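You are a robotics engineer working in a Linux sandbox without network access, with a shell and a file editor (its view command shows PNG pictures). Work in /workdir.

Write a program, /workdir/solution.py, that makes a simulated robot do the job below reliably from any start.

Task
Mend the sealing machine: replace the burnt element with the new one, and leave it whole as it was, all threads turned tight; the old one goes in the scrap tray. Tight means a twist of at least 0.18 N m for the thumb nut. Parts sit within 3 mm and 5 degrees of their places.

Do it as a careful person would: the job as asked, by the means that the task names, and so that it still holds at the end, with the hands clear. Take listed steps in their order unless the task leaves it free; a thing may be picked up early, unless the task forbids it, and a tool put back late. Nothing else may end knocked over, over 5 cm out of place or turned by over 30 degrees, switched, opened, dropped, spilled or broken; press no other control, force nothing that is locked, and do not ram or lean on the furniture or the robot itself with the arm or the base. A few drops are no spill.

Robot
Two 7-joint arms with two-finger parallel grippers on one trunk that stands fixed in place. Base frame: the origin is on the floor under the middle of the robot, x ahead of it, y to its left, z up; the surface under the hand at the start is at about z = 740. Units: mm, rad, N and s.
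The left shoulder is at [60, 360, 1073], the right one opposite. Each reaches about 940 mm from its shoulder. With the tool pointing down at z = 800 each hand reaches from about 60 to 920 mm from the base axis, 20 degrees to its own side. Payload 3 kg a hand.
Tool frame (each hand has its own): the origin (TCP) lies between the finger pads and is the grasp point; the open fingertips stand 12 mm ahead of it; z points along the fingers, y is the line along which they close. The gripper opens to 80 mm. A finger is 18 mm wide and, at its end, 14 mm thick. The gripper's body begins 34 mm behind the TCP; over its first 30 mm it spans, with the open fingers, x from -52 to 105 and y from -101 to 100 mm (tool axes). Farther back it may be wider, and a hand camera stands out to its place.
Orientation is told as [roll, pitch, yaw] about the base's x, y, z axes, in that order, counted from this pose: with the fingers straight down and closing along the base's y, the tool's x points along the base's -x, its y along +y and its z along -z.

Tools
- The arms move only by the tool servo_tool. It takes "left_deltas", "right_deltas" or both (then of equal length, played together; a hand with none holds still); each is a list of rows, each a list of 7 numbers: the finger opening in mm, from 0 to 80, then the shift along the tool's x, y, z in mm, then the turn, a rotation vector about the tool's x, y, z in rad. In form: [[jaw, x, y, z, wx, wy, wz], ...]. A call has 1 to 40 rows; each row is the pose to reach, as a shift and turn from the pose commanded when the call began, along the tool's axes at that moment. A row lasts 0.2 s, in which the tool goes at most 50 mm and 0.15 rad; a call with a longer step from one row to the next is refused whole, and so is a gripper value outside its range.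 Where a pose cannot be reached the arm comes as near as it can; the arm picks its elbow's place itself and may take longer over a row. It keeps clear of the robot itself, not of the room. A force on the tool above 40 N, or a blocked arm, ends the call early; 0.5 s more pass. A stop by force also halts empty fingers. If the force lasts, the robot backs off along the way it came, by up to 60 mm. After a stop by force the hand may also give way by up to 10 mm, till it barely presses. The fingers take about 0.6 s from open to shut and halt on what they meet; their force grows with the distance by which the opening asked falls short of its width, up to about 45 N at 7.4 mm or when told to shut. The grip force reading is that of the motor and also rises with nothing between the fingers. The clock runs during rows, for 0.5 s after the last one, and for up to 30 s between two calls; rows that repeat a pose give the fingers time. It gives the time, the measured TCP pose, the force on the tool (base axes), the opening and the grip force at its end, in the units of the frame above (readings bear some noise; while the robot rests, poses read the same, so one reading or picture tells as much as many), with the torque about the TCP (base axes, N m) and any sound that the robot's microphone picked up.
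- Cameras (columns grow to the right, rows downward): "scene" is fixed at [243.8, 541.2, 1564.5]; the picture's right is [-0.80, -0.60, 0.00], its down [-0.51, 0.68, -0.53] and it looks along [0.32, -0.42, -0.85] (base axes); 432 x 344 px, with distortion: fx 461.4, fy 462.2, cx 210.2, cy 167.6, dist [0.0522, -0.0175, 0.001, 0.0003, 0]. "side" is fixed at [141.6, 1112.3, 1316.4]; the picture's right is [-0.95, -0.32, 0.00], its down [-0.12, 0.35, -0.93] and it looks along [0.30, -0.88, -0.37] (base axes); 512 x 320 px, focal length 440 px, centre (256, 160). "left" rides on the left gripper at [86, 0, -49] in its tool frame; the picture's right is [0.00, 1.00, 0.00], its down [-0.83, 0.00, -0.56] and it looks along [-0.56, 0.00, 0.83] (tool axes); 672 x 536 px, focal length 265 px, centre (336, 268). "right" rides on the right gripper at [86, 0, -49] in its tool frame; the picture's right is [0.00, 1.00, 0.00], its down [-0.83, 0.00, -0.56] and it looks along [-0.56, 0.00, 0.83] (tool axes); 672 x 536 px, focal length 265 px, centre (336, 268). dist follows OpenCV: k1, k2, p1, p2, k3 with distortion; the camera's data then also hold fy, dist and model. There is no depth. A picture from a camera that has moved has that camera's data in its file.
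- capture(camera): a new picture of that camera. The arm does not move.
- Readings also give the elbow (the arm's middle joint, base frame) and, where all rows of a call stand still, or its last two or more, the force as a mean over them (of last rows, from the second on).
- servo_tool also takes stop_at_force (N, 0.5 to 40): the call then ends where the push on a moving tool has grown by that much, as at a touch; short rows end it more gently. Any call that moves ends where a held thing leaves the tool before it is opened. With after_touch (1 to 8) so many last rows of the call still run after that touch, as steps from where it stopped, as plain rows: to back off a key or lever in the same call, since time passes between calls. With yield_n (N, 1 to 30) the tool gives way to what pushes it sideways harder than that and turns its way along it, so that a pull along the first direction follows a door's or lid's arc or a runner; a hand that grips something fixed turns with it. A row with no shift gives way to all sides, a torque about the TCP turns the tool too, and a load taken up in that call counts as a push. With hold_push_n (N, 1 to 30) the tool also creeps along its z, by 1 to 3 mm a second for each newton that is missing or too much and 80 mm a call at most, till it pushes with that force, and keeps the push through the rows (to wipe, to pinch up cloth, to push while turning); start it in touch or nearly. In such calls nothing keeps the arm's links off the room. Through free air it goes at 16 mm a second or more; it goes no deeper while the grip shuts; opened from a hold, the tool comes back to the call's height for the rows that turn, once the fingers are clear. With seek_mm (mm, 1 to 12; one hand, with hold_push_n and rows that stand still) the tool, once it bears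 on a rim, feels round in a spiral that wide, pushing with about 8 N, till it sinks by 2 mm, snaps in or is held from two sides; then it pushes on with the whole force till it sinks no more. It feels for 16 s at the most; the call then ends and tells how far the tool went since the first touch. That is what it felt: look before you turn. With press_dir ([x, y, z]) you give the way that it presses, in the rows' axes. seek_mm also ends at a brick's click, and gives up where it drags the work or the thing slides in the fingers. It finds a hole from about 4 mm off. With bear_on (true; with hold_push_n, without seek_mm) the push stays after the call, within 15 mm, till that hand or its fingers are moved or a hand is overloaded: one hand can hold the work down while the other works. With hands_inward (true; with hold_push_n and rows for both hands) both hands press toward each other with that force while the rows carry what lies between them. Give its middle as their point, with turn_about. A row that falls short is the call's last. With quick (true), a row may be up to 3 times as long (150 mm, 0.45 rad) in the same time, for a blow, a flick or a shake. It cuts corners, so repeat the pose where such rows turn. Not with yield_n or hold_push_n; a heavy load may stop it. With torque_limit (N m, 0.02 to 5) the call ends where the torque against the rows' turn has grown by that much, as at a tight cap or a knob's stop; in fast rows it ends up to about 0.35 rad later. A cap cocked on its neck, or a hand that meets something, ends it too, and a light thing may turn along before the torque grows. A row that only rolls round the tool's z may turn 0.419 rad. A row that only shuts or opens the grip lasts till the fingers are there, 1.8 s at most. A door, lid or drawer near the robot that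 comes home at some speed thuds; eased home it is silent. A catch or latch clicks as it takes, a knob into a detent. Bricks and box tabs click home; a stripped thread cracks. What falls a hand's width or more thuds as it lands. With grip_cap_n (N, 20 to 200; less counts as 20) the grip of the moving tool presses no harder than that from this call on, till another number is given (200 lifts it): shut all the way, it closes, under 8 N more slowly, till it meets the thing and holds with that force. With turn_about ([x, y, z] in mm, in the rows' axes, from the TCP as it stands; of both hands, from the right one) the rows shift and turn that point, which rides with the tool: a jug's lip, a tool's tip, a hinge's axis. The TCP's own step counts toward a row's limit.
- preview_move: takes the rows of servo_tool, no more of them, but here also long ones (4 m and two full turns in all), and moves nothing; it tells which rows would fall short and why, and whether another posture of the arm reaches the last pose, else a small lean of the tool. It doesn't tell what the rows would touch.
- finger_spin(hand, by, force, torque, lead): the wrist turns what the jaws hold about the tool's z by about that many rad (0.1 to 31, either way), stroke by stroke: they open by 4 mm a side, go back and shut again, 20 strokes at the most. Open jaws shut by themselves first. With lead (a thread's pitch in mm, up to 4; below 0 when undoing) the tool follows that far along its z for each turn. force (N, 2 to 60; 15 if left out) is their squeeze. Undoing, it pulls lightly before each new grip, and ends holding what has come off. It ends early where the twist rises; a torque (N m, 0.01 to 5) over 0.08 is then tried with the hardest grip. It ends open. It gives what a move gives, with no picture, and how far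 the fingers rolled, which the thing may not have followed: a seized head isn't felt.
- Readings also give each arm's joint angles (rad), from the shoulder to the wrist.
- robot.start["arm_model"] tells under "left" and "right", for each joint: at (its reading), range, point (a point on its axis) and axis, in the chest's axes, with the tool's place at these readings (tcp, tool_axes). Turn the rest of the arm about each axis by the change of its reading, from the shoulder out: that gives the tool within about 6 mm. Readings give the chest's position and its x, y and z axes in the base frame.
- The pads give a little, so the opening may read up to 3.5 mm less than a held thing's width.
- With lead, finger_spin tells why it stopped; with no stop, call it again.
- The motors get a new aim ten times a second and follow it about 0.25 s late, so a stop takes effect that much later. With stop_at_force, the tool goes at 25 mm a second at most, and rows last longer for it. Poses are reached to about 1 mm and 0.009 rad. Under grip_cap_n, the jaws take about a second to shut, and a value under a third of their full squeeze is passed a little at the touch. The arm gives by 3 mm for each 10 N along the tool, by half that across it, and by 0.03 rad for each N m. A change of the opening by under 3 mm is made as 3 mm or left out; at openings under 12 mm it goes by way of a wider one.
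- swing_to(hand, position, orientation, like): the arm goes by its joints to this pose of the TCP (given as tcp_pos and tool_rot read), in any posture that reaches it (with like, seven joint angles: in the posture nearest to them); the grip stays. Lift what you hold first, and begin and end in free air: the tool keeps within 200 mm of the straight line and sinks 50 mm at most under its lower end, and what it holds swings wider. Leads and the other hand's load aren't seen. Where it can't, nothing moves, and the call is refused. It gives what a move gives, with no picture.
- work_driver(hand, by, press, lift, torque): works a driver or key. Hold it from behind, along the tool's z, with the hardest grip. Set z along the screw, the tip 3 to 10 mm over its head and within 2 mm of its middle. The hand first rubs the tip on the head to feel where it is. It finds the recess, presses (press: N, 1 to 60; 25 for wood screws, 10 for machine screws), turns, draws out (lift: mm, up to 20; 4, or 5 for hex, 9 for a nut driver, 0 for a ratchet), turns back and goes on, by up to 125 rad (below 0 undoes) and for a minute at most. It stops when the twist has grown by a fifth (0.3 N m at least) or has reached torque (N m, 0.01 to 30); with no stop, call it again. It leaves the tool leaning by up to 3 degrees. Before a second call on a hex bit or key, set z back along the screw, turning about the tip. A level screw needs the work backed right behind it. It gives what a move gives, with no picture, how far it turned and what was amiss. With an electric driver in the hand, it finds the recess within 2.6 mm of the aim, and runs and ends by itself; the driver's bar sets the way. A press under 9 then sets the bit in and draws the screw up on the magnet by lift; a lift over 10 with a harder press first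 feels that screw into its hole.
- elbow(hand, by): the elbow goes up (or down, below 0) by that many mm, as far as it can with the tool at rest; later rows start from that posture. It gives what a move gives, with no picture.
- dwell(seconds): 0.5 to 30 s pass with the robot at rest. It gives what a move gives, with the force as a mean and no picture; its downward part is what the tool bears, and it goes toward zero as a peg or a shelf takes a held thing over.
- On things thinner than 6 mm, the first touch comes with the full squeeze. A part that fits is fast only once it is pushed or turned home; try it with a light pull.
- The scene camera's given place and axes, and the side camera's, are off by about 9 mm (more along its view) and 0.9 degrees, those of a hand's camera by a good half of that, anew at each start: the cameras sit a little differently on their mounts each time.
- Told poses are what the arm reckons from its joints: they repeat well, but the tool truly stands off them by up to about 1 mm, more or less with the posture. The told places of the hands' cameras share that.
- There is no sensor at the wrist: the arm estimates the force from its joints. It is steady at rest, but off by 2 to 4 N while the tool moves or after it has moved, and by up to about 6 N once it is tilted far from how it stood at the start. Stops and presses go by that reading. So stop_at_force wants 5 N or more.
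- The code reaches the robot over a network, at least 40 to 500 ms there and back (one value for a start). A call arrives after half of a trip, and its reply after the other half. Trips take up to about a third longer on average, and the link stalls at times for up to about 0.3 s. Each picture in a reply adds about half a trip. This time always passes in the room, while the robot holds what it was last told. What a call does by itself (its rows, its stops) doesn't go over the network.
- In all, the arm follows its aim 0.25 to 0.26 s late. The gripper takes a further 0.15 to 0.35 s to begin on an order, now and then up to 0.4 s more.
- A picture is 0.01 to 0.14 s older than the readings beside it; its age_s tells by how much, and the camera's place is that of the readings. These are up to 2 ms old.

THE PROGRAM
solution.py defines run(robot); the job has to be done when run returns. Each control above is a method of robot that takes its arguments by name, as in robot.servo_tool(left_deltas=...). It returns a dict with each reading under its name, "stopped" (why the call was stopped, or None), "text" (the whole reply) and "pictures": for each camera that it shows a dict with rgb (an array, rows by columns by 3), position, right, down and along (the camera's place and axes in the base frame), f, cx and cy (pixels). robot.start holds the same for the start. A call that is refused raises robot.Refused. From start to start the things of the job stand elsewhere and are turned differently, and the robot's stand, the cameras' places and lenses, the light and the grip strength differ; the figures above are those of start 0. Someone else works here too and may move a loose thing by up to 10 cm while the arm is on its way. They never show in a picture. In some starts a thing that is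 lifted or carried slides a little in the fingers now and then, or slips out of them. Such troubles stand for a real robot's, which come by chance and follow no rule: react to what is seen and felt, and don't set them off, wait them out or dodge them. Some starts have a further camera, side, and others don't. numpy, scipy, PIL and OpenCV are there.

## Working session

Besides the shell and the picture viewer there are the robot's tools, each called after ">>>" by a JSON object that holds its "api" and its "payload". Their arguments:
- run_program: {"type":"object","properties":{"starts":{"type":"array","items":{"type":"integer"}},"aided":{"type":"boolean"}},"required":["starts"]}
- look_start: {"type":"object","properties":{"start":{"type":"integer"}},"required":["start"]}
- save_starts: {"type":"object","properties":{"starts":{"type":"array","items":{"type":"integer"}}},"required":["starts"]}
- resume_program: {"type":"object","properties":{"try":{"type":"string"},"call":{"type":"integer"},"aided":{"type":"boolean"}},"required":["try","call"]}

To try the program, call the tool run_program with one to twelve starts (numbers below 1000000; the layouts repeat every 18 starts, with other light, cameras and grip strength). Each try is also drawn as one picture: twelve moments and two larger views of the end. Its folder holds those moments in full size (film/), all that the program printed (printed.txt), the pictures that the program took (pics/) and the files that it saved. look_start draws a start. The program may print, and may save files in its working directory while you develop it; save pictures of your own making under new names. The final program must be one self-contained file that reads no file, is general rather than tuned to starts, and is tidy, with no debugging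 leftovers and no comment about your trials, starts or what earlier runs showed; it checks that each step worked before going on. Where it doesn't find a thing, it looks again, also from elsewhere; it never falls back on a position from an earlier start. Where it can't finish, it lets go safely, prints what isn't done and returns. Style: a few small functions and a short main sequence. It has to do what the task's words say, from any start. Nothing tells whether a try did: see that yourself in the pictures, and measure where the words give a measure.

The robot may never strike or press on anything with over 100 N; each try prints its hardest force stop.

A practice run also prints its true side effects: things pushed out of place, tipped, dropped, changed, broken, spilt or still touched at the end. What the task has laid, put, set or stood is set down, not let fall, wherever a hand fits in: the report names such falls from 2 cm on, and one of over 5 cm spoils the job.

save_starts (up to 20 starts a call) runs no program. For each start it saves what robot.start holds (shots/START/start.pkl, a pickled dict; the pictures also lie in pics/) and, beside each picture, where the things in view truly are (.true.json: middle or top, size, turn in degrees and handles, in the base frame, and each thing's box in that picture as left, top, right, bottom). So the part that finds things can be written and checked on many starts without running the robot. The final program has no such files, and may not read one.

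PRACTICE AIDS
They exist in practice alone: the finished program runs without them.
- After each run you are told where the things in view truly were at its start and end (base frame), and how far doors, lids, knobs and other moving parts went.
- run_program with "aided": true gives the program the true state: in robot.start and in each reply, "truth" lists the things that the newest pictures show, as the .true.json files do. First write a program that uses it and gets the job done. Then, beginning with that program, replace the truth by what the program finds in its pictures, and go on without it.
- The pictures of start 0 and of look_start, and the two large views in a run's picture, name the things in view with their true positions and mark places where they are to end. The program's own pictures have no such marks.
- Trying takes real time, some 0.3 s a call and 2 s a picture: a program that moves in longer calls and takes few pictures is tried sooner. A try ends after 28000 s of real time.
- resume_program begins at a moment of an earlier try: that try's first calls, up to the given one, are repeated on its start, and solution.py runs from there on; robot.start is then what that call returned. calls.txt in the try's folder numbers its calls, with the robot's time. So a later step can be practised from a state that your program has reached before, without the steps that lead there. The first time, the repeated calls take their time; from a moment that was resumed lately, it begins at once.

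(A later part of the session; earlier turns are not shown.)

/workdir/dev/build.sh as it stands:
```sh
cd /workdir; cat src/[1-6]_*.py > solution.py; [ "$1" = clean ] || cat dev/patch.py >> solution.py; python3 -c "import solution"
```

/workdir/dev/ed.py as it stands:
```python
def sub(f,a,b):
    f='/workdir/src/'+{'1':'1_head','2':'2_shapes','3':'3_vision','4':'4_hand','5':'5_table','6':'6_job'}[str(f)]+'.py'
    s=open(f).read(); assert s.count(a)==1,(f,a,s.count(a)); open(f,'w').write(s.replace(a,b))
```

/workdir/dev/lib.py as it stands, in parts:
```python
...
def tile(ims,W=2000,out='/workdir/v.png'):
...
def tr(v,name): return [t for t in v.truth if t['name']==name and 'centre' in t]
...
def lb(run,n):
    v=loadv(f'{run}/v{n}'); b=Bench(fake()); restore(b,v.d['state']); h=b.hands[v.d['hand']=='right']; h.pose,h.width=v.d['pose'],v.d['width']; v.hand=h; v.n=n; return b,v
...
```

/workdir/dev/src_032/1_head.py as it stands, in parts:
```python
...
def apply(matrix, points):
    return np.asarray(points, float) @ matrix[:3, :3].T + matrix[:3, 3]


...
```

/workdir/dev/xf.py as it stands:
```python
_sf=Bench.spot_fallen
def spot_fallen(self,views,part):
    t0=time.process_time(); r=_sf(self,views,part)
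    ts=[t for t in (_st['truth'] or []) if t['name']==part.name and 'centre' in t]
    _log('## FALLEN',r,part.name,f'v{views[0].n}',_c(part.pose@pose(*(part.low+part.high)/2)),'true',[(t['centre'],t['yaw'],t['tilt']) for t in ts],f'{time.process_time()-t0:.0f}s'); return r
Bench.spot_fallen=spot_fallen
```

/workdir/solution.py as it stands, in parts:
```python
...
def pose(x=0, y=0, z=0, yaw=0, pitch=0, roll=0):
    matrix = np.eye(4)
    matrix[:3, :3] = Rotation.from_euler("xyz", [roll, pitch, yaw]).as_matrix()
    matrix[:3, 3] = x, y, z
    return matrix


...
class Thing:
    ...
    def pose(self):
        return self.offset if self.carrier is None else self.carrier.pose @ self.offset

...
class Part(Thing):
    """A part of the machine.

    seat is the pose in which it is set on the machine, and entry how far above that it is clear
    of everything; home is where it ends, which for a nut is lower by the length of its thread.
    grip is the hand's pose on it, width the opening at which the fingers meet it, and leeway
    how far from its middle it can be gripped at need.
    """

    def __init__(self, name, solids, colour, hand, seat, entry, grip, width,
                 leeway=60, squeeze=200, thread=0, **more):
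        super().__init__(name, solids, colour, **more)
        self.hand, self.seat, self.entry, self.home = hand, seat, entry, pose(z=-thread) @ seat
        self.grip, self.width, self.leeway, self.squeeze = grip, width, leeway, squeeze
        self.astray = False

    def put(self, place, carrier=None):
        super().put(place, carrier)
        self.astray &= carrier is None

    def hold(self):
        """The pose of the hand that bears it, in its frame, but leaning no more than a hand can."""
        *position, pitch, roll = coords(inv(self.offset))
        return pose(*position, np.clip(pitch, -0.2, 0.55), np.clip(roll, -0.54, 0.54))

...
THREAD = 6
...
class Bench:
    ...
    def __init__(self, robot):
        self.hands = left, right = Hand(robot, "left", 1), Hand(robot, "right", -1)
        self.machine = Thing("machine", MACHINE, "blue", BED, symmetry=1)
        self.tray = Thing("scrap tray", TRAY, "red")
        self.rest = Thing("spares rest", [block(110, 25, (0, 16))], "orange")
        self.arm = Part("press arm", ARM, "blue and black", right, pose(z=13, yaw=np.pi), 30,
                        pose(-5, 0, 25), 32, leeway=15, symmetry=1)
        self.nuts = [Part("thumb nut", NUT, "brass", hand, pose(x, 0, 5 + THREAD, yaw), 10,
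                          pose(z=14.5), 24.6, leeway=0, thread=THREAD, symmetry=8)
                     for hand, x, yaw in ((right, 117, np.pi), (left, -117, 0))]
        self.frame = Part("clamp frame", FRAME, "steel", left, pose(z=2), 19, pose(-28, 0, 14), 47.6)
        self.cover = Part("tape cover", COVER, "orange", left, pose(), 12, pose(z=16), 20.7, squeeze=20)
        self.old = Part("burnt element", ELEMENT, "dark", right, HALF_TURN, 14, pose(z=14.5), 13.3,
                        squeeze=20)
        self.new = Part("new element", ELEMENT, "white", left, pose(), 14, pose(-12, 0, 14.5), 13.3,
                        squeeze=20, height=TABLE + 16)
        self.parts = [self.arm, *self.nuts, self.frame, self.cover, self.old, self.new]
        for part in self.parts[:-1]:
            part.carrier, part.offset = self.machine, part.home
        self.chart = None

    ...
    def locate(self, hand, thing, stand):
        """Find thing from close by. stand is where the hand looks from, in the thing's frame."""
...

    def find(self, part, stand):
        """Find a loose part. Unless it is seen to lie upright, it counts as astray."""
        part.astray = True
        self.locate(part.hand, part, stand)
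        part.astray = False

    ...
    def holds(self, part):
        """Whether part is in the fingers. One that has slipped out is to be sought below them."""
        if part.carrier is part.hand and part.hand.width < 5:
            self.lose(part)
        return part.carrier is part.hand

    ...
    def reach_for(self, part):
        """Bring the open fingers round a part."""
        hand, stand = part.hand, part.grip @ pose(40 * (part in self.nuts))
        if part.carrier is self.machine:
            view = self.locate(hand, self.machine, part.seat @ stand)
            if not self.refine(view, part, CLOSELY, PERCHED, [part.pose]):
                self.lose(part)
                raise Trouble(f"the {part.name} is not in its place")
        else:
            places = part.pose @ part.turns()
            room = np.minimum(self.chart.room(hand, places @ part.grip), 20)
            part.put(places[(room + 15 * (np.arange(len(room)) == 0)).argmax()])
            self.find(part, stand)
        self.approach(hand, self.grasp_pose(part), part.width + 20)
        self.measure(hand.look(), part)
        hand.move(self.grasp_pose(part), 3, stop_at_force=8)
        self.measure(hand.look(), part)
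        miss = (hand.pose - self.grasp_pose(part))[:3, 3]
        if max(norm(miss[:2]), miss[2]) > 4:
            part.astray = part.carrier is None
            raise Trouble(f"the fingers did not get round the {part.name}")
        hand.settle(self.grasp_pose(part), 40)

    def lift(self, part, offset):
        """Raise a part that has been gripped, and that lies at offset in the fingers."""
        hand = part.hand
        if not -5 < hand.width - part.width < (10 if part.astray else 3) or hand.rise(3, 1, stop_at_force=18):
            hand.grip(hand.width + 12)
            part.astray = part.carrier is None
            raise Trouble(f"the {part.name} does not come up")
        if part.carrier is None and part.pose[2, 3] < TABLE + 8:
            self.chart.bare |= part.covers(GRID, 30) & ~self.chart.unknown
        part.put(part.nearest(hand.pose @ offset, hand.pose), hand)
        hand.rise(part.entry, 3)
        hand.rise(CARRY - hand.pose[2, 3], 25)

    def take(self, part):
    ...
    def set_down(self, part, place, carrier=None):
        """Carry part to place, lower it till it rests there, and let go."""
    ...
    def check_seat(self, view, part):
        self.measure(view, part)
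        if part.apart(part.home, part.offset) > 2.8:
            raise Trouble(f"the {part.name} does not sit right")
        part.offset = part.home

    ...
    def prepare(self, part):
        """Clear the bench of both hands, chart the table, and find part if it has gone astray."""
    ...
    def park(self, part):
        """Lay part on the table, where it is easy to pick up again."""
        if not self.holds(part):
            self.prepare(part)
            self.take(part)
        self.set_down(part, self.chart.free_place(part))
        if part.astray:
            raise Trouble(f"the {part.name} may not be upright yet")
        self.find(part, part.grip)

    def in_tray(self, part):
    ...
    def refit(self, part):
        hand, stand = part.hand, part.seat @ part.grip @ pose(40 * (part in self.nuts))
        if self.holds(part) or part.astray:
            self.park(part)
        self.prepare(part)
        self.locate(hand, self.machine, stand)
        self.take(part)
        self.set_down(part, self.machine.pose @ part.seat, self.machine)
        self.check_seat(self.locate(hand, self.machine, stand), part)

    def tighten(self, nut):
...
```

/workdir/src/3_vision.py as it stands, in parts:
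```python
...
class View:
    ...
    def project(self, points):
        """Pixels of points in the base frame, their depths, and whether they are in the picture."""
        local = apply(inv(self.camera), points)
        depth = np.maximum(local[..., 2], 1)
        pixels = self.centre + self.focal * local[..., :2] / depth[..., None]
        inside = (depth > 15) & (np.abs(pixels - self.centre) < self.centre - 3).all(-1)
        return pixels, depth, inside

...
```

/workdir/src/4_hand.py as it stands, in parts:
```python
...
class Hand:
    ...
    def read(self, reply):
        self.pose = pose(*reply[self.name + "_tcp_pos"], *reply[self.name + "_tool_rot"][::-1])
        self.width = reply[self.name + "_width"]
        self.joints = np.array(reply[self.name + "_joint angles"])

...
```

```bash
cd /workdir; cut -c1-210 runs/033_start25/log.txt | grep -v "FIT.*s12\|FIT.*s20" | sed -n 18,125p
```

```text
   FIT v3 press arm s3 q0.49 at 585.0 -348.2 746.7 | 396 24 -850  d -0.6 0.0 -0.0 | 0 0 -0
## FALLEN True press arm v3 566.4 -337.5 762.0 | 396 24 -850 true [([566.0, -337.0, 761.0], -157.0, 51)] 81s
== take press arm c15 t1944 cpu84
== retrieve press arm c15 t1944 cpu84
  c16 t1976 r n5  [456.6, -249.3, 900.7] [1.136, 0.002, -0.002] w 80.0 F [1.0, -0.6, -2.4] Tz 0.06 j3 0.007 ey -345 
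  c17 t1979 r n8  [455.0, -250.2, 900.4] [0.394, 0.003, 0.002] w 80.0 F [2.0, -0.8, -0.5] Tz 0.0 j3 0.054 ey -344 
  c18 t1981 r n6  [562.7, -333.7, 899.8] [0.396, -0.005, 0.0] w 80.0 F [0.2, -0.1, -2.2] Tz 0.04 j3 -0.051 ey -351 
  c19 t1982 r n3  [554.6, -309.6, 879.7] [0.395, 0.004, 0.005] w 43.8 F [1.8, -0.7, -1.2] Tz 0.09 j3 -0.03 ey -344 
  c20 t1984 r n6  [554.5, -310.0, 815.5] [0.395, 0.021, -0.503] w 43.8 F [0.1, -0.9, -1.3] Tz 0.0 j3 -0.391 ey -285 
  c21 t1989 r n20 {'stop_at_force': 8} [563.1, -332.8, 770.1] [0.395, 0.021, -0.503] w 43.8 F [-0.8, -0.9, -3.0] Tz 0.11 j3 -0.419 ey -274 
  c22 t1990 r n2 {'grip_cap_n': 200} [563.4, -333.9, 773.0] [0.391, 0.018, -0.509] w 33.6 F [-1.4, -3.2, 3.5] Tz 0.01 j3 -0.426 ey -274 
  c23 t1992 r n6 {'stop_at_force': 18} [563.2, -333.6, 773.5] [0.393, 0.019, -0.504] w 33.6 F [-2.2, -1.3, -0.2] Tz -0.01 j3 -0.422 ey -275 
  c24 t1996 r n13  [563.3, -333.4, 802.8] [0.396, 0.025, -0.501] w 33.2 F [-1.2, -0.6, -4.2] Tz 0.07 j3 -0.407 ey -288 
  c25 t1998 r n6  [563.2, -333.6, 900.1] [0.396, 0.026, -0.501] w 33.2 F [-1.6, -0.5, -4.2] Tz 0.12 j3 -0.379 ey -324 
  c26 t1999 r swing [563.3, -333.6, 900.2] j3 -0.478 ey -319 
LOOK v6 c27 right 562.9 -333.9 899.8 | 397 24 -500
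   FIT v6 press arm s2 q0.45 at 584.9 -348.8 877.1 | 391 18 -849  d 0.0 -0.3 0.1 | -9 -0 0
   FIT v6 press arm s6 q0.91 at 587.3 -351.5 874.4 | 401 4 -840  d 1.3 -0.5 -4.3 | -12 -16 10
   -> retrieve right 16.3 -10.5 -34.3 | -6 -19 -340
   -> take right 16.3 -10.5 -34.3 | -6 -19 -340
== set_down press arm c27 t1998 cpu87
  c28 t2003 r n9  [711.4, -373.0, 900.6] [0.286, 0.014, 0.337] w 33.2 F [1.2, 0.5, -3.2] Tz 0.23 j3 -0.133 ey -366 
LOOK v7 c29 right 710.8 -372.5 900.7 | 286 13 337
   FIT v7 press arm s2 q0.89 at 725.6 -366.5 864.1 | 275 2 -3  d 0.1 0.1 -0.5 | 1 6 0
  c30 t2009 r n20 {'stop_at_force': 10} [711.8, -373.8, 813.9] [0.278, 0.018, 0.337] w 33.2 F [1.6, 0.1, -4.0] Tz 0.2 j3 -0.103 ey -368 
LOOK v8 c31 right 711.2 -373.6 814.2 | 279 16 337
   FIT v8 press arm s2 q0.90 at 726.1 -367.7 777.8 | 268 2 -3  d 0.1 0.0 0.2 | 1 -3 0
  c32 t2011 r n4 {'stop_at_force': 10} [711.2, -373.7, 808.2] [0.278, 0.016, 0.349] w 33.2 F [1.4, 0.0, -3.8] Tz 0.1 j3 -0.096 ey -370 
  c33 t2012 r n3  [711.1, -373.9, 808.3] [0.285, 0.016, 0.344] w 33.2 F [1.9, 0.2, -3.9] Tz 0.22 j3 -0.096 ey -369 
  c34 t2013 r n3  [711.1, -373.8, 808.4] [0.285, 0.014, 0.344] w 33.2 F [1.9, 0.1, -3.9] Tz 0.22 j3 -0.096 ey -369 
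  c35 t2015 r n3  [711.7, -373.1, 808.5] [0.285, 0.016, 0.344] w 33.2 F [1.2, -0.3, -3.9] Tz 0.16 j3 -0.096 ey -369 
  c36 t2016 r n3  [710.4, -373.4, 808.4] [0.276, 0.017, 0.344] w 33.2 F [1.1, 0.4, -3.3] Tz 0.17 j3 -0.127 ey -365 
  c37 t2017 r n3  [711.3, -373.8, 808.4] [0.276, 0.017, 0.344] w 33.2 F [1.2, 0.7, -3.0] Tz 0.12 j3 -0.127 ey -365 
  c38 t2019 r n3  [711.8, -373.1, 807.5] [0.285, 0.017, 0.344] w 33.2 F [0.5, -0.1, -4.7] Tz 0.0 j3 -0.126 ey -365 
  c39 t2020 r n3  [711.0, -373.5, 808.0] [0.285, 0.017, 0.342] w 33.2 F [0.4, -0.1, -5.0] Tz -0.02 j3 -0.126 ey -365 
  c40 t2028 r n40 {'stop_at_force': 6} [711.0, -373.4, 777.1] [0.285, 0.017, 0.342] w 33.2 F [1.3, 0.7, -3.9] Tz 0.14 j3 -0.112 ey -366 X stopped in row 33 (right hand): the force on the tool changed by as much
  c41 t2029 r n2 {'grip_cap_n': 200} [711.2, -373.1, 777.4] [0.285, 0.017, 0.344] w 43.2 F [1.1, 1.4, -0.9] Tz 0.13 j3 -0.112 ey -366 
  c42 t2031 r n6  [714.1, -383.2, 805.4] [0.285, 0.017, 0.342] w 43.2 F [0.9, 0.2, -1.4] Tz 0.14 j3 -0.122 ey -370 
   -> set_down None 726.0 -367.4 740.0 | 271 0 0
  c43 t2034 r n9  [714.3, -383.5, 899.9] [0.285, 0.017, 0.342] w 43.2 F [2.0, 0.1, -1.2] Tz 0.05 j3 -0.141 ey -370 
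  c44 t2035 r n5  [721.4, -368.9, 899.9] [0.269, -0.005, 0.0] w 43.2 F [-0.1, -0.9, -0.6] Tz -0.03 j3 -0.257 ey -330 
  c45 t2037 r swing [721.4, -369.2, 899.6] j3 -0.002 ey -363 
LOOK v9 c46 right 721.2 -369.1 899.3 | 269 -6 1
   FIT v9 press arm s3 q0.96 at 723.1 -362.7 739.8 | 274 -0 -0  d -1.5 5.4 -0.2 | 4 -0 -0
   FIT v9 press arm s3 q0.96 at 723.0 -362.7 739.7 | 275 -0 -0  d -0.1 0.0 -0.1 | 0 -0 -0
   -> park None 723.0 -362.7 739.7 | 275 -0 -0
  c47 t2040 r n9  [454.5, -249.9, 900.6] [0.267, -0.005, 0.0] w 43.2 F [0.3, 0.3, -2.3] Tz 0.05 j3 0.113 ey -342 
  c48 t2042 r swing [386.0, -340.1, 1110.1] j3 0.012 ey -366 
  c49 t2043 r n2 {'grip_cap_n': 200} [386.2, -340.0, 1110.1] [0.0, -0.002, 0.0] w 80.0 F [0.7, -0.2, -1.1] Tz -0.08 j3 0.014 ey -366 
LOOK v10 c50 right 386.0 -339.9 1109.8 | 0 -2 0
  c51 t2046 r swing [455.3, -249.6, 899.8] j3 -0.002 ey -345 
  c52 t2049 r n9  [557.8, 25.9, 898.6] [1.142, 0.005, -0.005] w 80.0 F [0.4, -0.8, -1.8] Tz -0.1 j3 0.152 ey -243 
LOOK v11 c53 right 556.5 25.4 898.7 | 1142 2 -5
   FIT v11 machine s3 q0.61 at 560.3 30.6 798.1 | -2000 0 -1  d -0.1 0.4 0.1 | 4 0 -1
   FIT v11 machine s1 q0.75 at 559.7 30.5 798.0 | -2004 0 -1  d 0.4 -0.5 -0.1 | -4 0 -0
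   FIT v11 machine s3 q0.61 at 560.3 30.6 798.1 | -2000 0 -1  d -0.4 0.5 0.1 | 4 0 -1
   FIT v11 machine s1 q0.75 at 559.7 30.5 798.0 | -2004 0 -1  d 0.4 -0.5 -0.1 | -4 0 -0
== take press arm c53 t2049 cpu89
  c54 t2053 r n9  [454.4, -249.4, 900.8] [1.142, 0.004, -0.005] w 80.0 F [1.4, 0.4, -2.0] Tz 0.08 j3 0.037 ey -344 
  c55 t2056 r n9  [455.5, -249.8, 899.9] [0.272, 0.005, 0.002] w 80.0 F [0.0, 1.1, -1.1] Tz 0.22 j3 0.087 ey -343 
  c56 t2058 r n9  [718.2, -364.7, 900.7] [0.274, -0.002, 0.002] w 80.0 F [0.0, -0.3, -1.8] Tz -0.01 j3 -0.019 ey -359 
LOOK v12 c57 right 717.5 -364.3 900.4 | 275 -2 3
   FIT v12 press arm s3 q0.93 at 723.1 -362.1 739.6 | 274 -1 -0  d 0.3 0.5 -0.1 | -0 -0 -0
   FIT v12 press arm s3 q0.94 at 723.3 -362.1 739.6 | 274 -1 -0  d 0.1 0.0 -0.1 | 0 -0 -0
  c58 t2060 r n3  [719.0, -363.7, 880.2] [0.274, -0.002, 0.002] w 52.0 F [0.3, -0.2, -1.3] Tz 0.0 j3 -0.017 ey -359 
  c59 t2062 r n5  [717.8, -363.5, 821.4] [0.274, -0.002, -0.005] w 52.0 F [-0.4, -0.2, -1.5] Tz -0.06 j3 -0.019 ey -358 
LOOK v13 c60 right 717.4 -363.4 821.3 | 275 -3 -4
   FIT v13 press arm s3 q0.93 at 724.1 -362.2 739.1 | 273 -3 -0  d 0.8 -0.3 -0.5 | -1 -2 0
  c61 t2068 r n22 {'stop_at_force': 8} [719.7, -363.8, 764.7] [0.265, 0.002, 0.004] w 52.0 F [-0.3, -0.7, -0.3] Tz 0.25 j3 -0.037 ey -355 
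LOOK v14 c62 right 719.2 -363.7 764.6 | 267 1 3
   FIT v14 press arm s3 q0.85 at 723.8 -362.3 739.4 | 272 -1 -0  d -0.4 -0.0 0.3 | -2 2 -0
  c63 t2070 r n3  [719.7, -363.8, 764.8] [0.274, 0.002, 0.004] w 52.0 F [-0.6, -0.5, 0.0] Tz 0.26 j3 -0.035 ey -355 
  c64 t2071 r n3  [718.2, -363.8, 765.2] [0.274, 0.002, 0.004] w 52.0 F [0.0, 0.4, -0.3] Tz 0.15 j3 -0.035 ey -355 
  c65 t2072 r n3  [719.0, -363.2, 765.0] [0.274, 0.002, 0.004] w 52.0 F [0.4, -0.3, -0.8] Tz 0.12 j3 -0.035 ey -355 
  c66 t2074 r n2 {'grip_cap_n': 200} [719.0, -363.1, 765.0] [0.276, 0.002, 0.004] w 32.0 F [0.7, -0.2, -0.7] Tz 0.11 j3 -0.035 ey -355 
  c67 t2076 r n6 {'stop_at_force': 18} [718.7, -363.4, 767.1] [0.274, 0.004, 0.004] w 32.0 F [0.6, -0.3, -3.2] Tz -0.03 j3 -0.035 ey -355 
  c68 t2079 r n13  [718.9, -363.3, 798.0] [0.274, 0.004, 0.004] w 32.0 F [0.5, -0.9, -4.7] Tz 0.0 j3 -0.037 ey -355 
  c69 t2082 r n7  [718.5, -363.2, 899.7] [0.274, 0.004, 0.004] w 32.0 F [0.4, 0.3, -4.8] Tz -0.08 j3 -0.042 ey -356 
   -> take right 4.8 0.0 -25.6 | 0 0 0
== set_down press arm c69 t2082 cpu90
  c70 t2084 r n9  [455.7, -248.8, 899.7] [0.272, 0.007, -0.002] w 32.0 F [0.4, -0.2, -4.1] Tz 0.06 j3 0.063 ey -343 
  c71 t2087 r n9  [455.3, -249.8, 900.0] [1.131, 0.002, -0.002] w 32.0 F [0.4, -0.3, -4.3] Tz 0.04 j3 0.012 ey -345 
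  c72 t2089 r n9  [556.6, 26.8, 901.1] [1.138, 0.002, -0.001] w 32.0 F [0.9, 0.1, -4.4] Tz 0.16 j3 0.168 ey -245 
LOOK v15 c73 right 555.0 26.6 900.7 | 1140 -0 -2
   FIT v15 press arm s2 q0.90 at 557.7 30.6 875.3 | 1134 -1 0  d -0.2 -0.7 0.2 | -6 -1 2
  c74 t2092 r n8 {'stop_at_force': 10} [558.5, 26.7, 874.6] [1.147, -0.002, 0.004] w 32.0 F [0.5, 0.5, -3.8] Tz 0.1 j3 0.166 ey -240 
LOOK v16 c75 right 557.8 26.5 874.6 | 1147 -4 2
   FIT v16 press arm s2 q0.90 at 560.5 30.5 849.1 | 1139 -5 5  d -0.0 -0.1 -0.1 | -1 1 0
  c76 t2094 r n4 {'stop_at_force': 10} [557.1, 26.8, 868.2] [1.147, 0.0, -0.005] w 32.0 F [0.6, 0.1, -3.6] Tz 0.07 j3 0.159 ey -238 
  c77 t2096 r n5 {'stop_at_force': 10} [557.3, 26.7, 864.1] [1.147, 0.0, -0.005] w 32.0 F [0.0, -0.6, -3.1] Tz 0.05 j3 0.159 ey -237 
  c78 t2097 r n3  [557.3, 26.7, 864.1] [1.147, 0.0, -0.005] w 32.0 F [0.2, -0.6, -3.1] Tz 0.05 j3 0.159 ey -237 
  c79 t2098 r n3  [556.5, 25.6, 864.3] [1.138, 0.002, -0.006] w 32.0 F [0.8, 0.2, -3.2] Tz 0.05 j3 0.157 ey -237 
  c80 t2100 r n3  [557.3, 26.7, 863.5] [1.146, 0.0, 0.004] w 32.0 F [0.4, 0.2, -4.2] Tz 0.11 j3 0.162 ey -237 
  c81 t2108 r n39 {'stop_at_force': 12} [556.9, 27.0, 854.0] [1.148, 0.007, -0.003] w 32.0 F [1.7, -1.8, -3.0] Tz 0.14 j3 0.129 ey -231 
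  c82 t2110 r n3  [556.9, 27.0, 854.0] [1.146, 0.007, -0.003] w 32.0 F [1.7, -1.8, -2.9] Tz 0.13 j3 0.129 ey -231 
  c83 t2111 r n3  [557.5, 26.4, 854.2] [1.143, 0.005, -0.003] w 32.0 F [0.8, -0.7, -3.0] Tz -0.01 j3 0.129 ey -231 
  c84 t2112 r n3  [556.5, 26.0, 853.5] [1.146, 0.005, -0.003] w 32.0 F [0.8, -0.5, -3.6] Tz 0.03 j3 0.129 ey -232 
  c85 t2114 r n3  [557.2, 26.8, 853.6] [1.145, 0.007, -0.003] w 32.0 F [0.0, 0.1, -3.4] Tz -0.02 j3 0.129 ey -231 
  c86 t2118 r n28 {'stop_at_force': 6} [557.3, 27.9, 838.0] [1.147, 0.008, -0.004] w 32.0 F [4.6, 3.7, -3.5] Tz 0.15 j3 0.126 ey -227 X stopped in row 20 (right hand): the force on the tool changed by as much a
  c87 t2120 r n2 {'grip_cap_n': 200} [557.3, 27.9, 837.9] [1.147, 0.008, -0.002] w 42.0 F [0.9, 0.5, -1.4] Tz 0.05 j3 0.127 ey -227 
  c88 t2122 r n6  [556.6, 26.7, 868.2] [1.147, 0.008, -0.002] w 42.0 F [1.6, -0.3, -2.8] Tz 0.07 j3 0.136 ey -235 
   -> set_down machine 0.0 0.0 13.0 | 3142 0 0
  c89 t2124 r n5  [556.5, 26.8, 899.6] [1.147, 0.008, -0.002] w 42.0 F [0.8, 0.5, -1.7] Tz -0.04 j3 0.145 ey -242 
  c90 t2126 r n3  [557.9, 25.7, 900.9] [1.138, -0.004, 0.003] w 42.0 F [0.2, -0.3, -1.9] Tz 0.08 j3 0.148 ey -244 
LOOK v17 c91 right 556.6 25.6 900.9 | 1139 -5 3
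   FIT v17 machine s3 q0.62 at 560.1 30.6 798.1 | -2005 0 -1  d -0.3 0.3 0.1 | -1 0 -1
   FIT v17 machine s1 q0.97 at 560.0 30.7 798.0 | -2004 0 -1  d -0.1 -0.1 -0.2 | 1 0 -0
   FIT v17 machine s3 q0.47 at 560.4 30.7 798.2 | -1998 -1 1  d -0.1 0.4 0.2 | 5 -1 1
```

```bash
cd /workdir; cut -c1-210 runs/033_start25/log.txt | grep -v "FIT.*s12\|FIT.*s20" | sed -n 126,200p | grep -v "^  c.* n3 "
```

```text
   FIT v17 machine s1 q0.94 at 560.0 30.9 798.0 | -2004 -0 1  d -0.0 -0.4 -0.2 | -5 1 -0
   FIT v17 press arm s3 q0.59 at 559.3 31.2 811.0 | 1137 0 -0  d -0.0 0.8 0.0 | -0 0 -0
   FIT v17 press arm s4 q0.79 at 560.1 31.3 812.8 | 1142 15 -3  d 0.4 0.1 1.8 | 5 15 -3
!! TROUBLE refit the press arm does not sit right
   -> refit machine -0.4 -0.1 14.8 | -3137 15 -3
== refit press arm c91 t2126 cpu91
  c92 t2129 r n9  [454.6, -250.0, 898.8] [1.136, -0.007, 0.0] w 42.0 F [0.8, -0.2, -1.6] Tz -0.14 j3 0.031 ey -344 
  c93 t2132 r swing [385.8, -340.1, 1110.4] j3 0.003 ey -368 
  c94 t2133 r n2 {'grip_cap_n': 200} [385.6, -340.1, 1109.4] [-0.002, -0.002, 0.0] w 80.0 F [0.5, -0.1, -2.9] Tz -0.05 j3 0.003 ey -368 
LOOK v18 c95 right 385.6 -339.9 1109.3 | -0 -2 0
  c96 t2136 r swing [454.8, -250.1, 900.0] j3 0.002 ey -345 
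  c97 t2139 r n9  [557.5, 26.6, 900.1] [1.14, -0.002, -0.003] w 80.0 F [0.7, -0.1, -1.5] Tz 0.13 j3 0.161 ey -244 
LOOK v19 c98 right 556.5 26.6 900.0 | 1139 -3 -5
   FIT v19 machine s3 q0.44 at 560.3 31.1 797.8 | -2005 0 1  d -0.3 0.2 -0.2 | -1 0 1
   FIT v19 machine s1 q0.92 at 560.3 31.2 797.7 | -2004 0 1  d -0.0 -0.1 -0.1 | 1 0 -0
   FIT v19 machine s3 q0.48 at 560.3 31.0 797.8 | -2005 0 1  d 0.1 0.1 -0.2 | -1 0 1
   FIT v19 machine s1 q0.91 at 560.2 31.1 797.7 | -2004 0 1  d -0.0 -0.1 -0.1 | 1 0 -0
== take press arm c98 t2139 cpu93
LOOK v20 c100 right 557.8 26.5 900.0 | 1140 -3 -5
   FIT v20 machine s3 q0.45 at 560.2 31.0 797.9 | -2004 0 -1  d 0.1 0.0 -0.1 | 0 0 -1
   FIT v20 machine s1 q0.89 at 560.2 31.1 797.9 | -2004 0 -1  d -0.0 -0.0 -0.0 | 0 0 -0
   FIT v20 machine s3 q0.49 at 560.2 31.0 797.9 | -2004 0 -1  d 0.0 0.0 -0.1 | -0 0 -1
   FIT v20 machine s1 q0.91 at 560.2 31.1 797.9 | -2004 0 -1  d -0.0 -0.0 -0.0 | 0 0 -0
   FIT v20 press arm s3 q0.69 at 560.2 31.2 812.8 | 1143 15 -3  d -0.3 0.0 -0.0 | 1 0 -0
LOOK v21 c103 right 557.5 27.3 875.8 | 1148 -3 -4
   FIT v21 press arm s3 q0.82 at 560.1 31.1 812.7 | 1141 14 -3  d -0.1 0.1 -0.0 | -2 -1 -0
  c104 t2149 r n15 {'stop_at_force': 8} [558.7, 27.6, 837.6] [1.138, 0.0, -0.003] w 52.0 F [0.7, -0.8, -1.7] Tz 0.06 j3 0.145 ey -230 
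LOOK v22 c105 right 557.7 27.2 837.7 | 1139 -2 -5
   FIT v22 press arm s3 q0.72 at 559.6 31.4 812.4 | 1132 12 -3  d -0.0 0.6 -0.3 | -9 -2 -0
  c110 t2157 r n2 {'grip_cap_n': 200} [557.6, 27.6, 837.6] [1.133, -0.004, 0.004] w 32.0 F [1.5, 0.7, -2.3] Tz 0.15 j3 0.15 ey -231 
  c111 t2159 r n6 {'stop_at_force': 18} [557.6, 27.7, 840.1] [1.133, -0.004, 0.005] w 32.0 F [1.5, -0.1, -4.9] Tz 0.11 j3 0.152 ey -231 
  c112 t2162 r n13  [557.5, 28.1, 870.9] [1.131, -0.002, 0.005] w 32.0 F [1.0, 0.0, -4.8] Tz 0.04 j3 0.162 ey -238 
  c113 t2164 r n4  [557.5, 27.7, 899.9] [1.131, -0.002, 0.005] w 32.0 F [0.9, -1.1, -4.5] Tz 0.07 j3 0.171 ey -245 
   -> take right 4.2 0.0 -25.2 | -0 0 0
== set_down press arm c113 t2164 cpu94
LOOK v23 c115 right 557.5 27.6 899.7 | 1141 -1 -4
   FIT v23 press arm s2 q0.90 at 560.0 30.8 872.7 | 1142 2 -2  d -0.2 -0.8 -1.8 | 2 3 2
  c116 t2168 r n7 {'stop_at_force': 10} [558.8, 27.7, 876.3] [1.131, 0.002, -0.003] w 32.0 F [1.4, 0.3, -3.6] Tz -0.05 j3 0.161 ey -239 
LOOK v24 c117 right 557.6 27.5 876.2 | 1132 0 -4
   FIT v24 press arm s2 q0.93 at 560.0 30.6 848.7 | 1133 9 -1  d -0.1 -0.0 -0.5 | -1 6 0
  c118 t2170 r n4 {'stop_at_force': 10} [558.8, 27.5, 871.1] [1.139, -0.009, 0.002] w 32.0 F [0.5, 0.7, -3.7] Tz 0.08 j3 0.166 ey -239 
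  c119 t2171 r n5 {'stop_at_force': 10} [557.5, 29.0, 864.9] [1.14, -0.005, -0.005] w 32.0 F [1.2, -0.2, -3.8] Tz 0.2 j3 0.159 ey -237 
  c126 t2188 r n39 {'stop_at_force': 12} [557.7, 27.8, 855.0] [1.141, -0.005, -0.005] w 32.0 F [1.9, -1.2, -4.0] Tz 0.42 j3 0.159 ey -235 
  c129 t2195 r n28 {'stop_at_force': 6} [557.8, 27.7, 838.1] [1.14, -0.007, -0.004] w 32.0 F [1.6, -0.4, -3.1] Tz 0.38 j3 0.155 ey -231 X stopped in row 20 (right hand): the force on the tool changed by as much
  c130 t2197 r n2 {'grip_cap_n': 200} [557.3, 27.1, 838.2] [1.131, -0.007, -0.003] w 42.0 F [1.5, 0.4, -1.9] Tz 0.17 j3 0.154 ey -231 
  c131 t2199 r n6  [557.3, 27.3, 868.2] [1.131, -0.007, -0.003] w 42.0 F [0.9, 0.3, -2.2] Tz 0.14 j3 0.166 ey -239 
   -> set_down machine 0.0 0.0 13.0 | 3142 0 0
  c132 t2200 r n5  [556.9, 27.1, 900.2] [1.131, -0.007, -0.003] w 42.0 F [0.6, -0.1, -2.6] Tz -0.07 j3 0.176 ey -246 
LOOK v25 c134 right 557.3 26.8 899.9 | 1132 -1 -2
   FIT v25 machine s3 q0.53 at 560.4 31.1 798.1 | -2005 -0 1  d -0.1 0.2 0.1 | -1 -0 1
   FIT v25 machine s1 q0.97 at 560.4 31.1 797.9 | -2004 0 1  d -0.1 -0.0 -0.1 | 1 0 -0
   FIT v25 machine s3 q0.53 at 560.4 31.1 798.1 | -2005 -0 1  d 0.0 0.0 0.1 | -1 -0 1
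   FIT v25 machine s1 q0.96 at 560.5 31.1 797.9 | -2004 0 1  d -0.1 -0.0 -0.1 | 1 0 -0
   FIT v25 press arm s3 q0.85 at 560.2 31.0 811.1 | 1139 0 -0  d -0.3 0.2 0.1 | 1 0 -0
   -> refit machine 0.0 0.0 13.0 | 3142 0 0
  c135 t2206 r n9  [456.5, -250.0, 900.5] [1.131, 0.0, -0.001] w 42.0 F [1.6, 0.7, -2.9] Tz -0.06 j3 0.061 ey -343 
  c136 t2208 r swing [385.5, -340.5, 1109.5] j3 0.002 ey -368 
  c137 t2210 r n2 {'grip_cap_n': 200} [385.7, -340.1, 1109.4] [0.0, 0.004, 0.002] w 80.0 F [1.0, -0.2, -1.4] Tz 0.09 j3 0.003 ey -368 
```

```bash
cd /workdir; cat > /tmp/a.py <<'E'
exec(open('/workdir/dev/lib.py').read())
ims=[]
for run,n in [('033_start25',11),('033_start25',17),('033_start25',22),('033_start25',25)]:
    b,v=lb(run,n)
    p=v.project(apply(b.machine.pose,[163,0,40]))[0].astype(int)
    x,y=p; im=v.rgb[max(y-90,0):y+90,max(x-110,0):x+110,::-1]
    ims.append(cv2.resize(im,None,fx=4,fy=4,interpolation=cv2.INTER_CUBIC)[::-1,::-1])
    print(n,p,[(t['centre'],t['tilt']) for t in tr(v,'press arm')])
tile(ims,W=1800)
E
python3 /tmp/a.py
```

```text
11 [ 333 -382] [([709.0, -366.0, 763.0], 0)]
17 [ 329 -385] [([554.0, 19.0, 834.0], 0)]Traceback (most recent call last):
  File "/tmp/a.py", line 7, in <module>
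    ims.append(cv2.resize(im,None,fx=4,fy=4,interpolation=cv2.INTER_CUBIC)[::-1,::-1])
               ~~~~~~~~~~^^^^^^^^^^^^^^^^^^^^^^^^^^^^^^^^^^^^^^^^^^^^^^^^^
cv2.error: OpenCV(4.12.0) /io/opencv/modules/imgproc/src/resize.cpp:4208: error: (-215:Assertion failed) !ssize.empty() in function 'resize'
```

View /workdir/v.png

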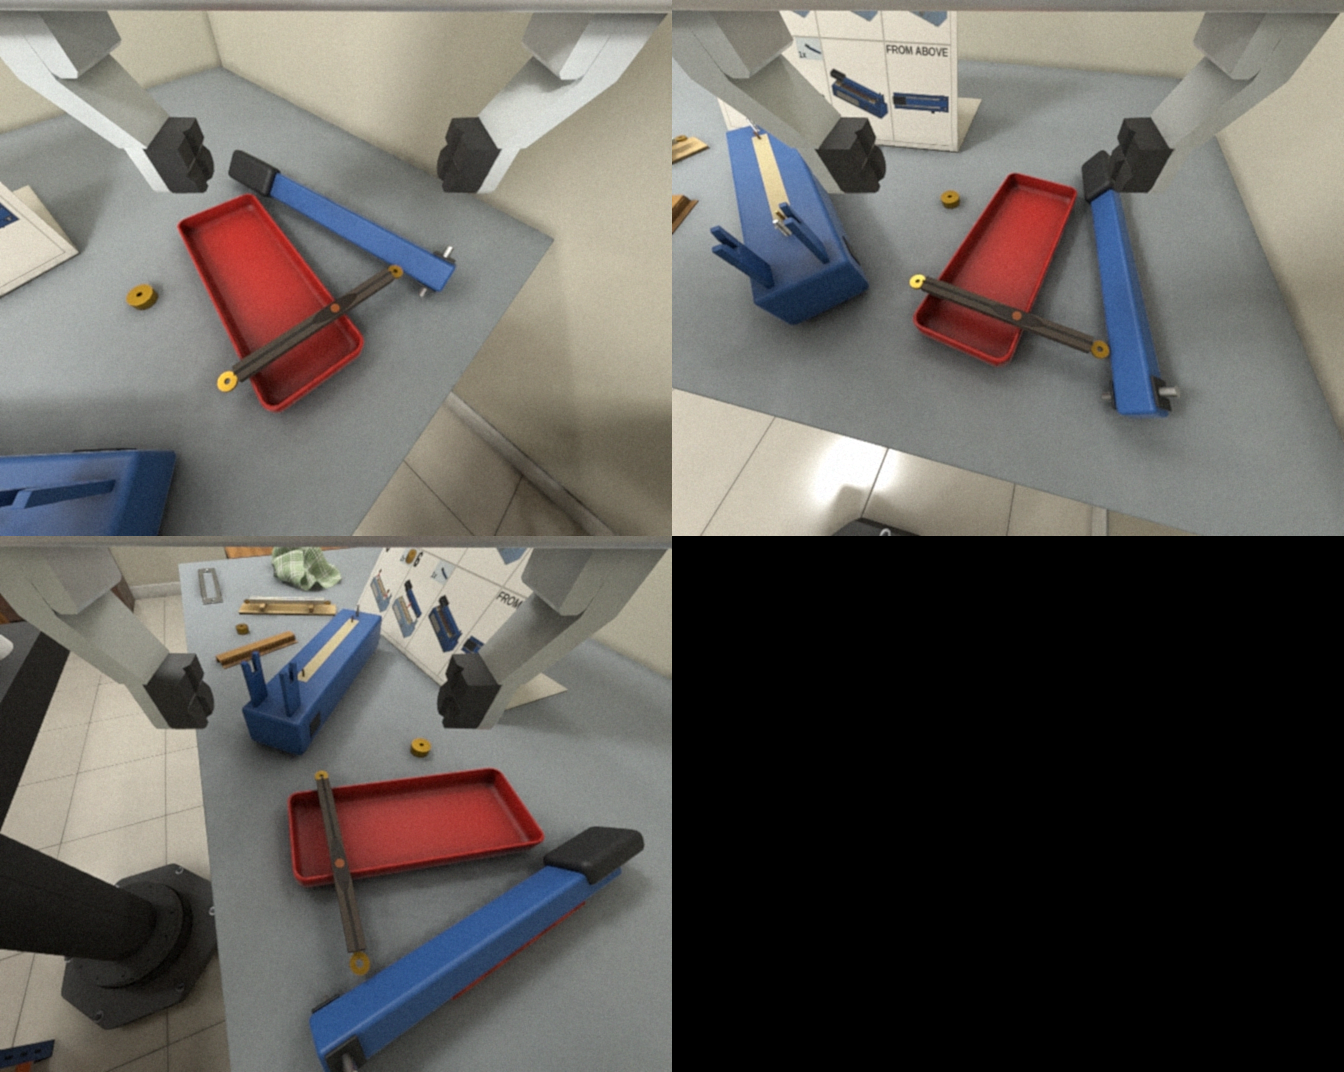

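```bash
cd /workdir; cat > /tmp/e.py <<'E'
exec(open('/workdir/dev/ed.py').read())
sub(2,'''    how far from its middle it can be gripped at need.
''','''    how far from its middle it can be gripped at need. From stand the hand sees its seat well.
''')
sub(2,'''leeway=60, squeeze=200, thread=0, **more):''','''leeway=60, squeeze=200, thread=0, step=0, **more):''')
sub(2,'''        self.astray = False
''','''        self.stand, self.astray = seat @ grip @ pose(step), False
''')
sub(6,'''pose(-5, 0, 25), 32, leeway=15, symmetry=1)''','''pose(-5, 0, 25), 32, leeway=15, step=-80, symmetry=1)''')
sub(6,'''thread=THREAD, symmetry=8)''','''thread=THREAD, step=40, symmetry=8)''')
sub(6,'''    def find(self, part, stand):''','''    def find(self, part):''')
sub(6,'''        self.locate(part.hand, part, stand)
''','''        self.locate(part.hand, part, part.grip)
''')
sub(6,'''        hand, stand = part.hand, part.grip @ pose(40 * (part in self.nuts))
        if part.carrier is self.machine:
            view = self.locate(hand, self.machine, part.seat @ stand)
''','''        hand = part.hand
        if part.carrier is self.machine:
            view = self.locate(hand, self.machine, part.stand)
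''')
sub(6,'''            self.find(part, stand)
''','''            self.find(part)
''')
sub(6,'''        self.find(part, part.grip)
''','''        self.find(part)
''')
sub(6,'''        hand, stand = part.hand, part.seat @ part.grip @ pose(40 * (part in self.nuts))
        if self.holds(part) or part.astray:
            self.park(part)
        self.prepare(part)
        self.locate(hand, self.machine, stand)
        self.take(part)
        self.set_down(part, self.machine.pose @ part.seat, self.machine)
        self.check_seat(self.locate(hand, self.machine, stand), part)
''','''        if self.holds(part) or part.astray:
            self.park(part)
        self.prepare(part)
        self.locate(part.hand, self.machine, part.stand)
        self.take(part)
        self.set_down(part, self.machine.pose @ part.seat, self.machine)
        self.check_seat(self.locate(part.hand, self.machine, part.stand), part)
''')
E
python3 /tmp/e.py && sh dev/build.sh && cat dev/xf.py >> solution.py && python3 -c "import solution"
```

```text
(no output)
```

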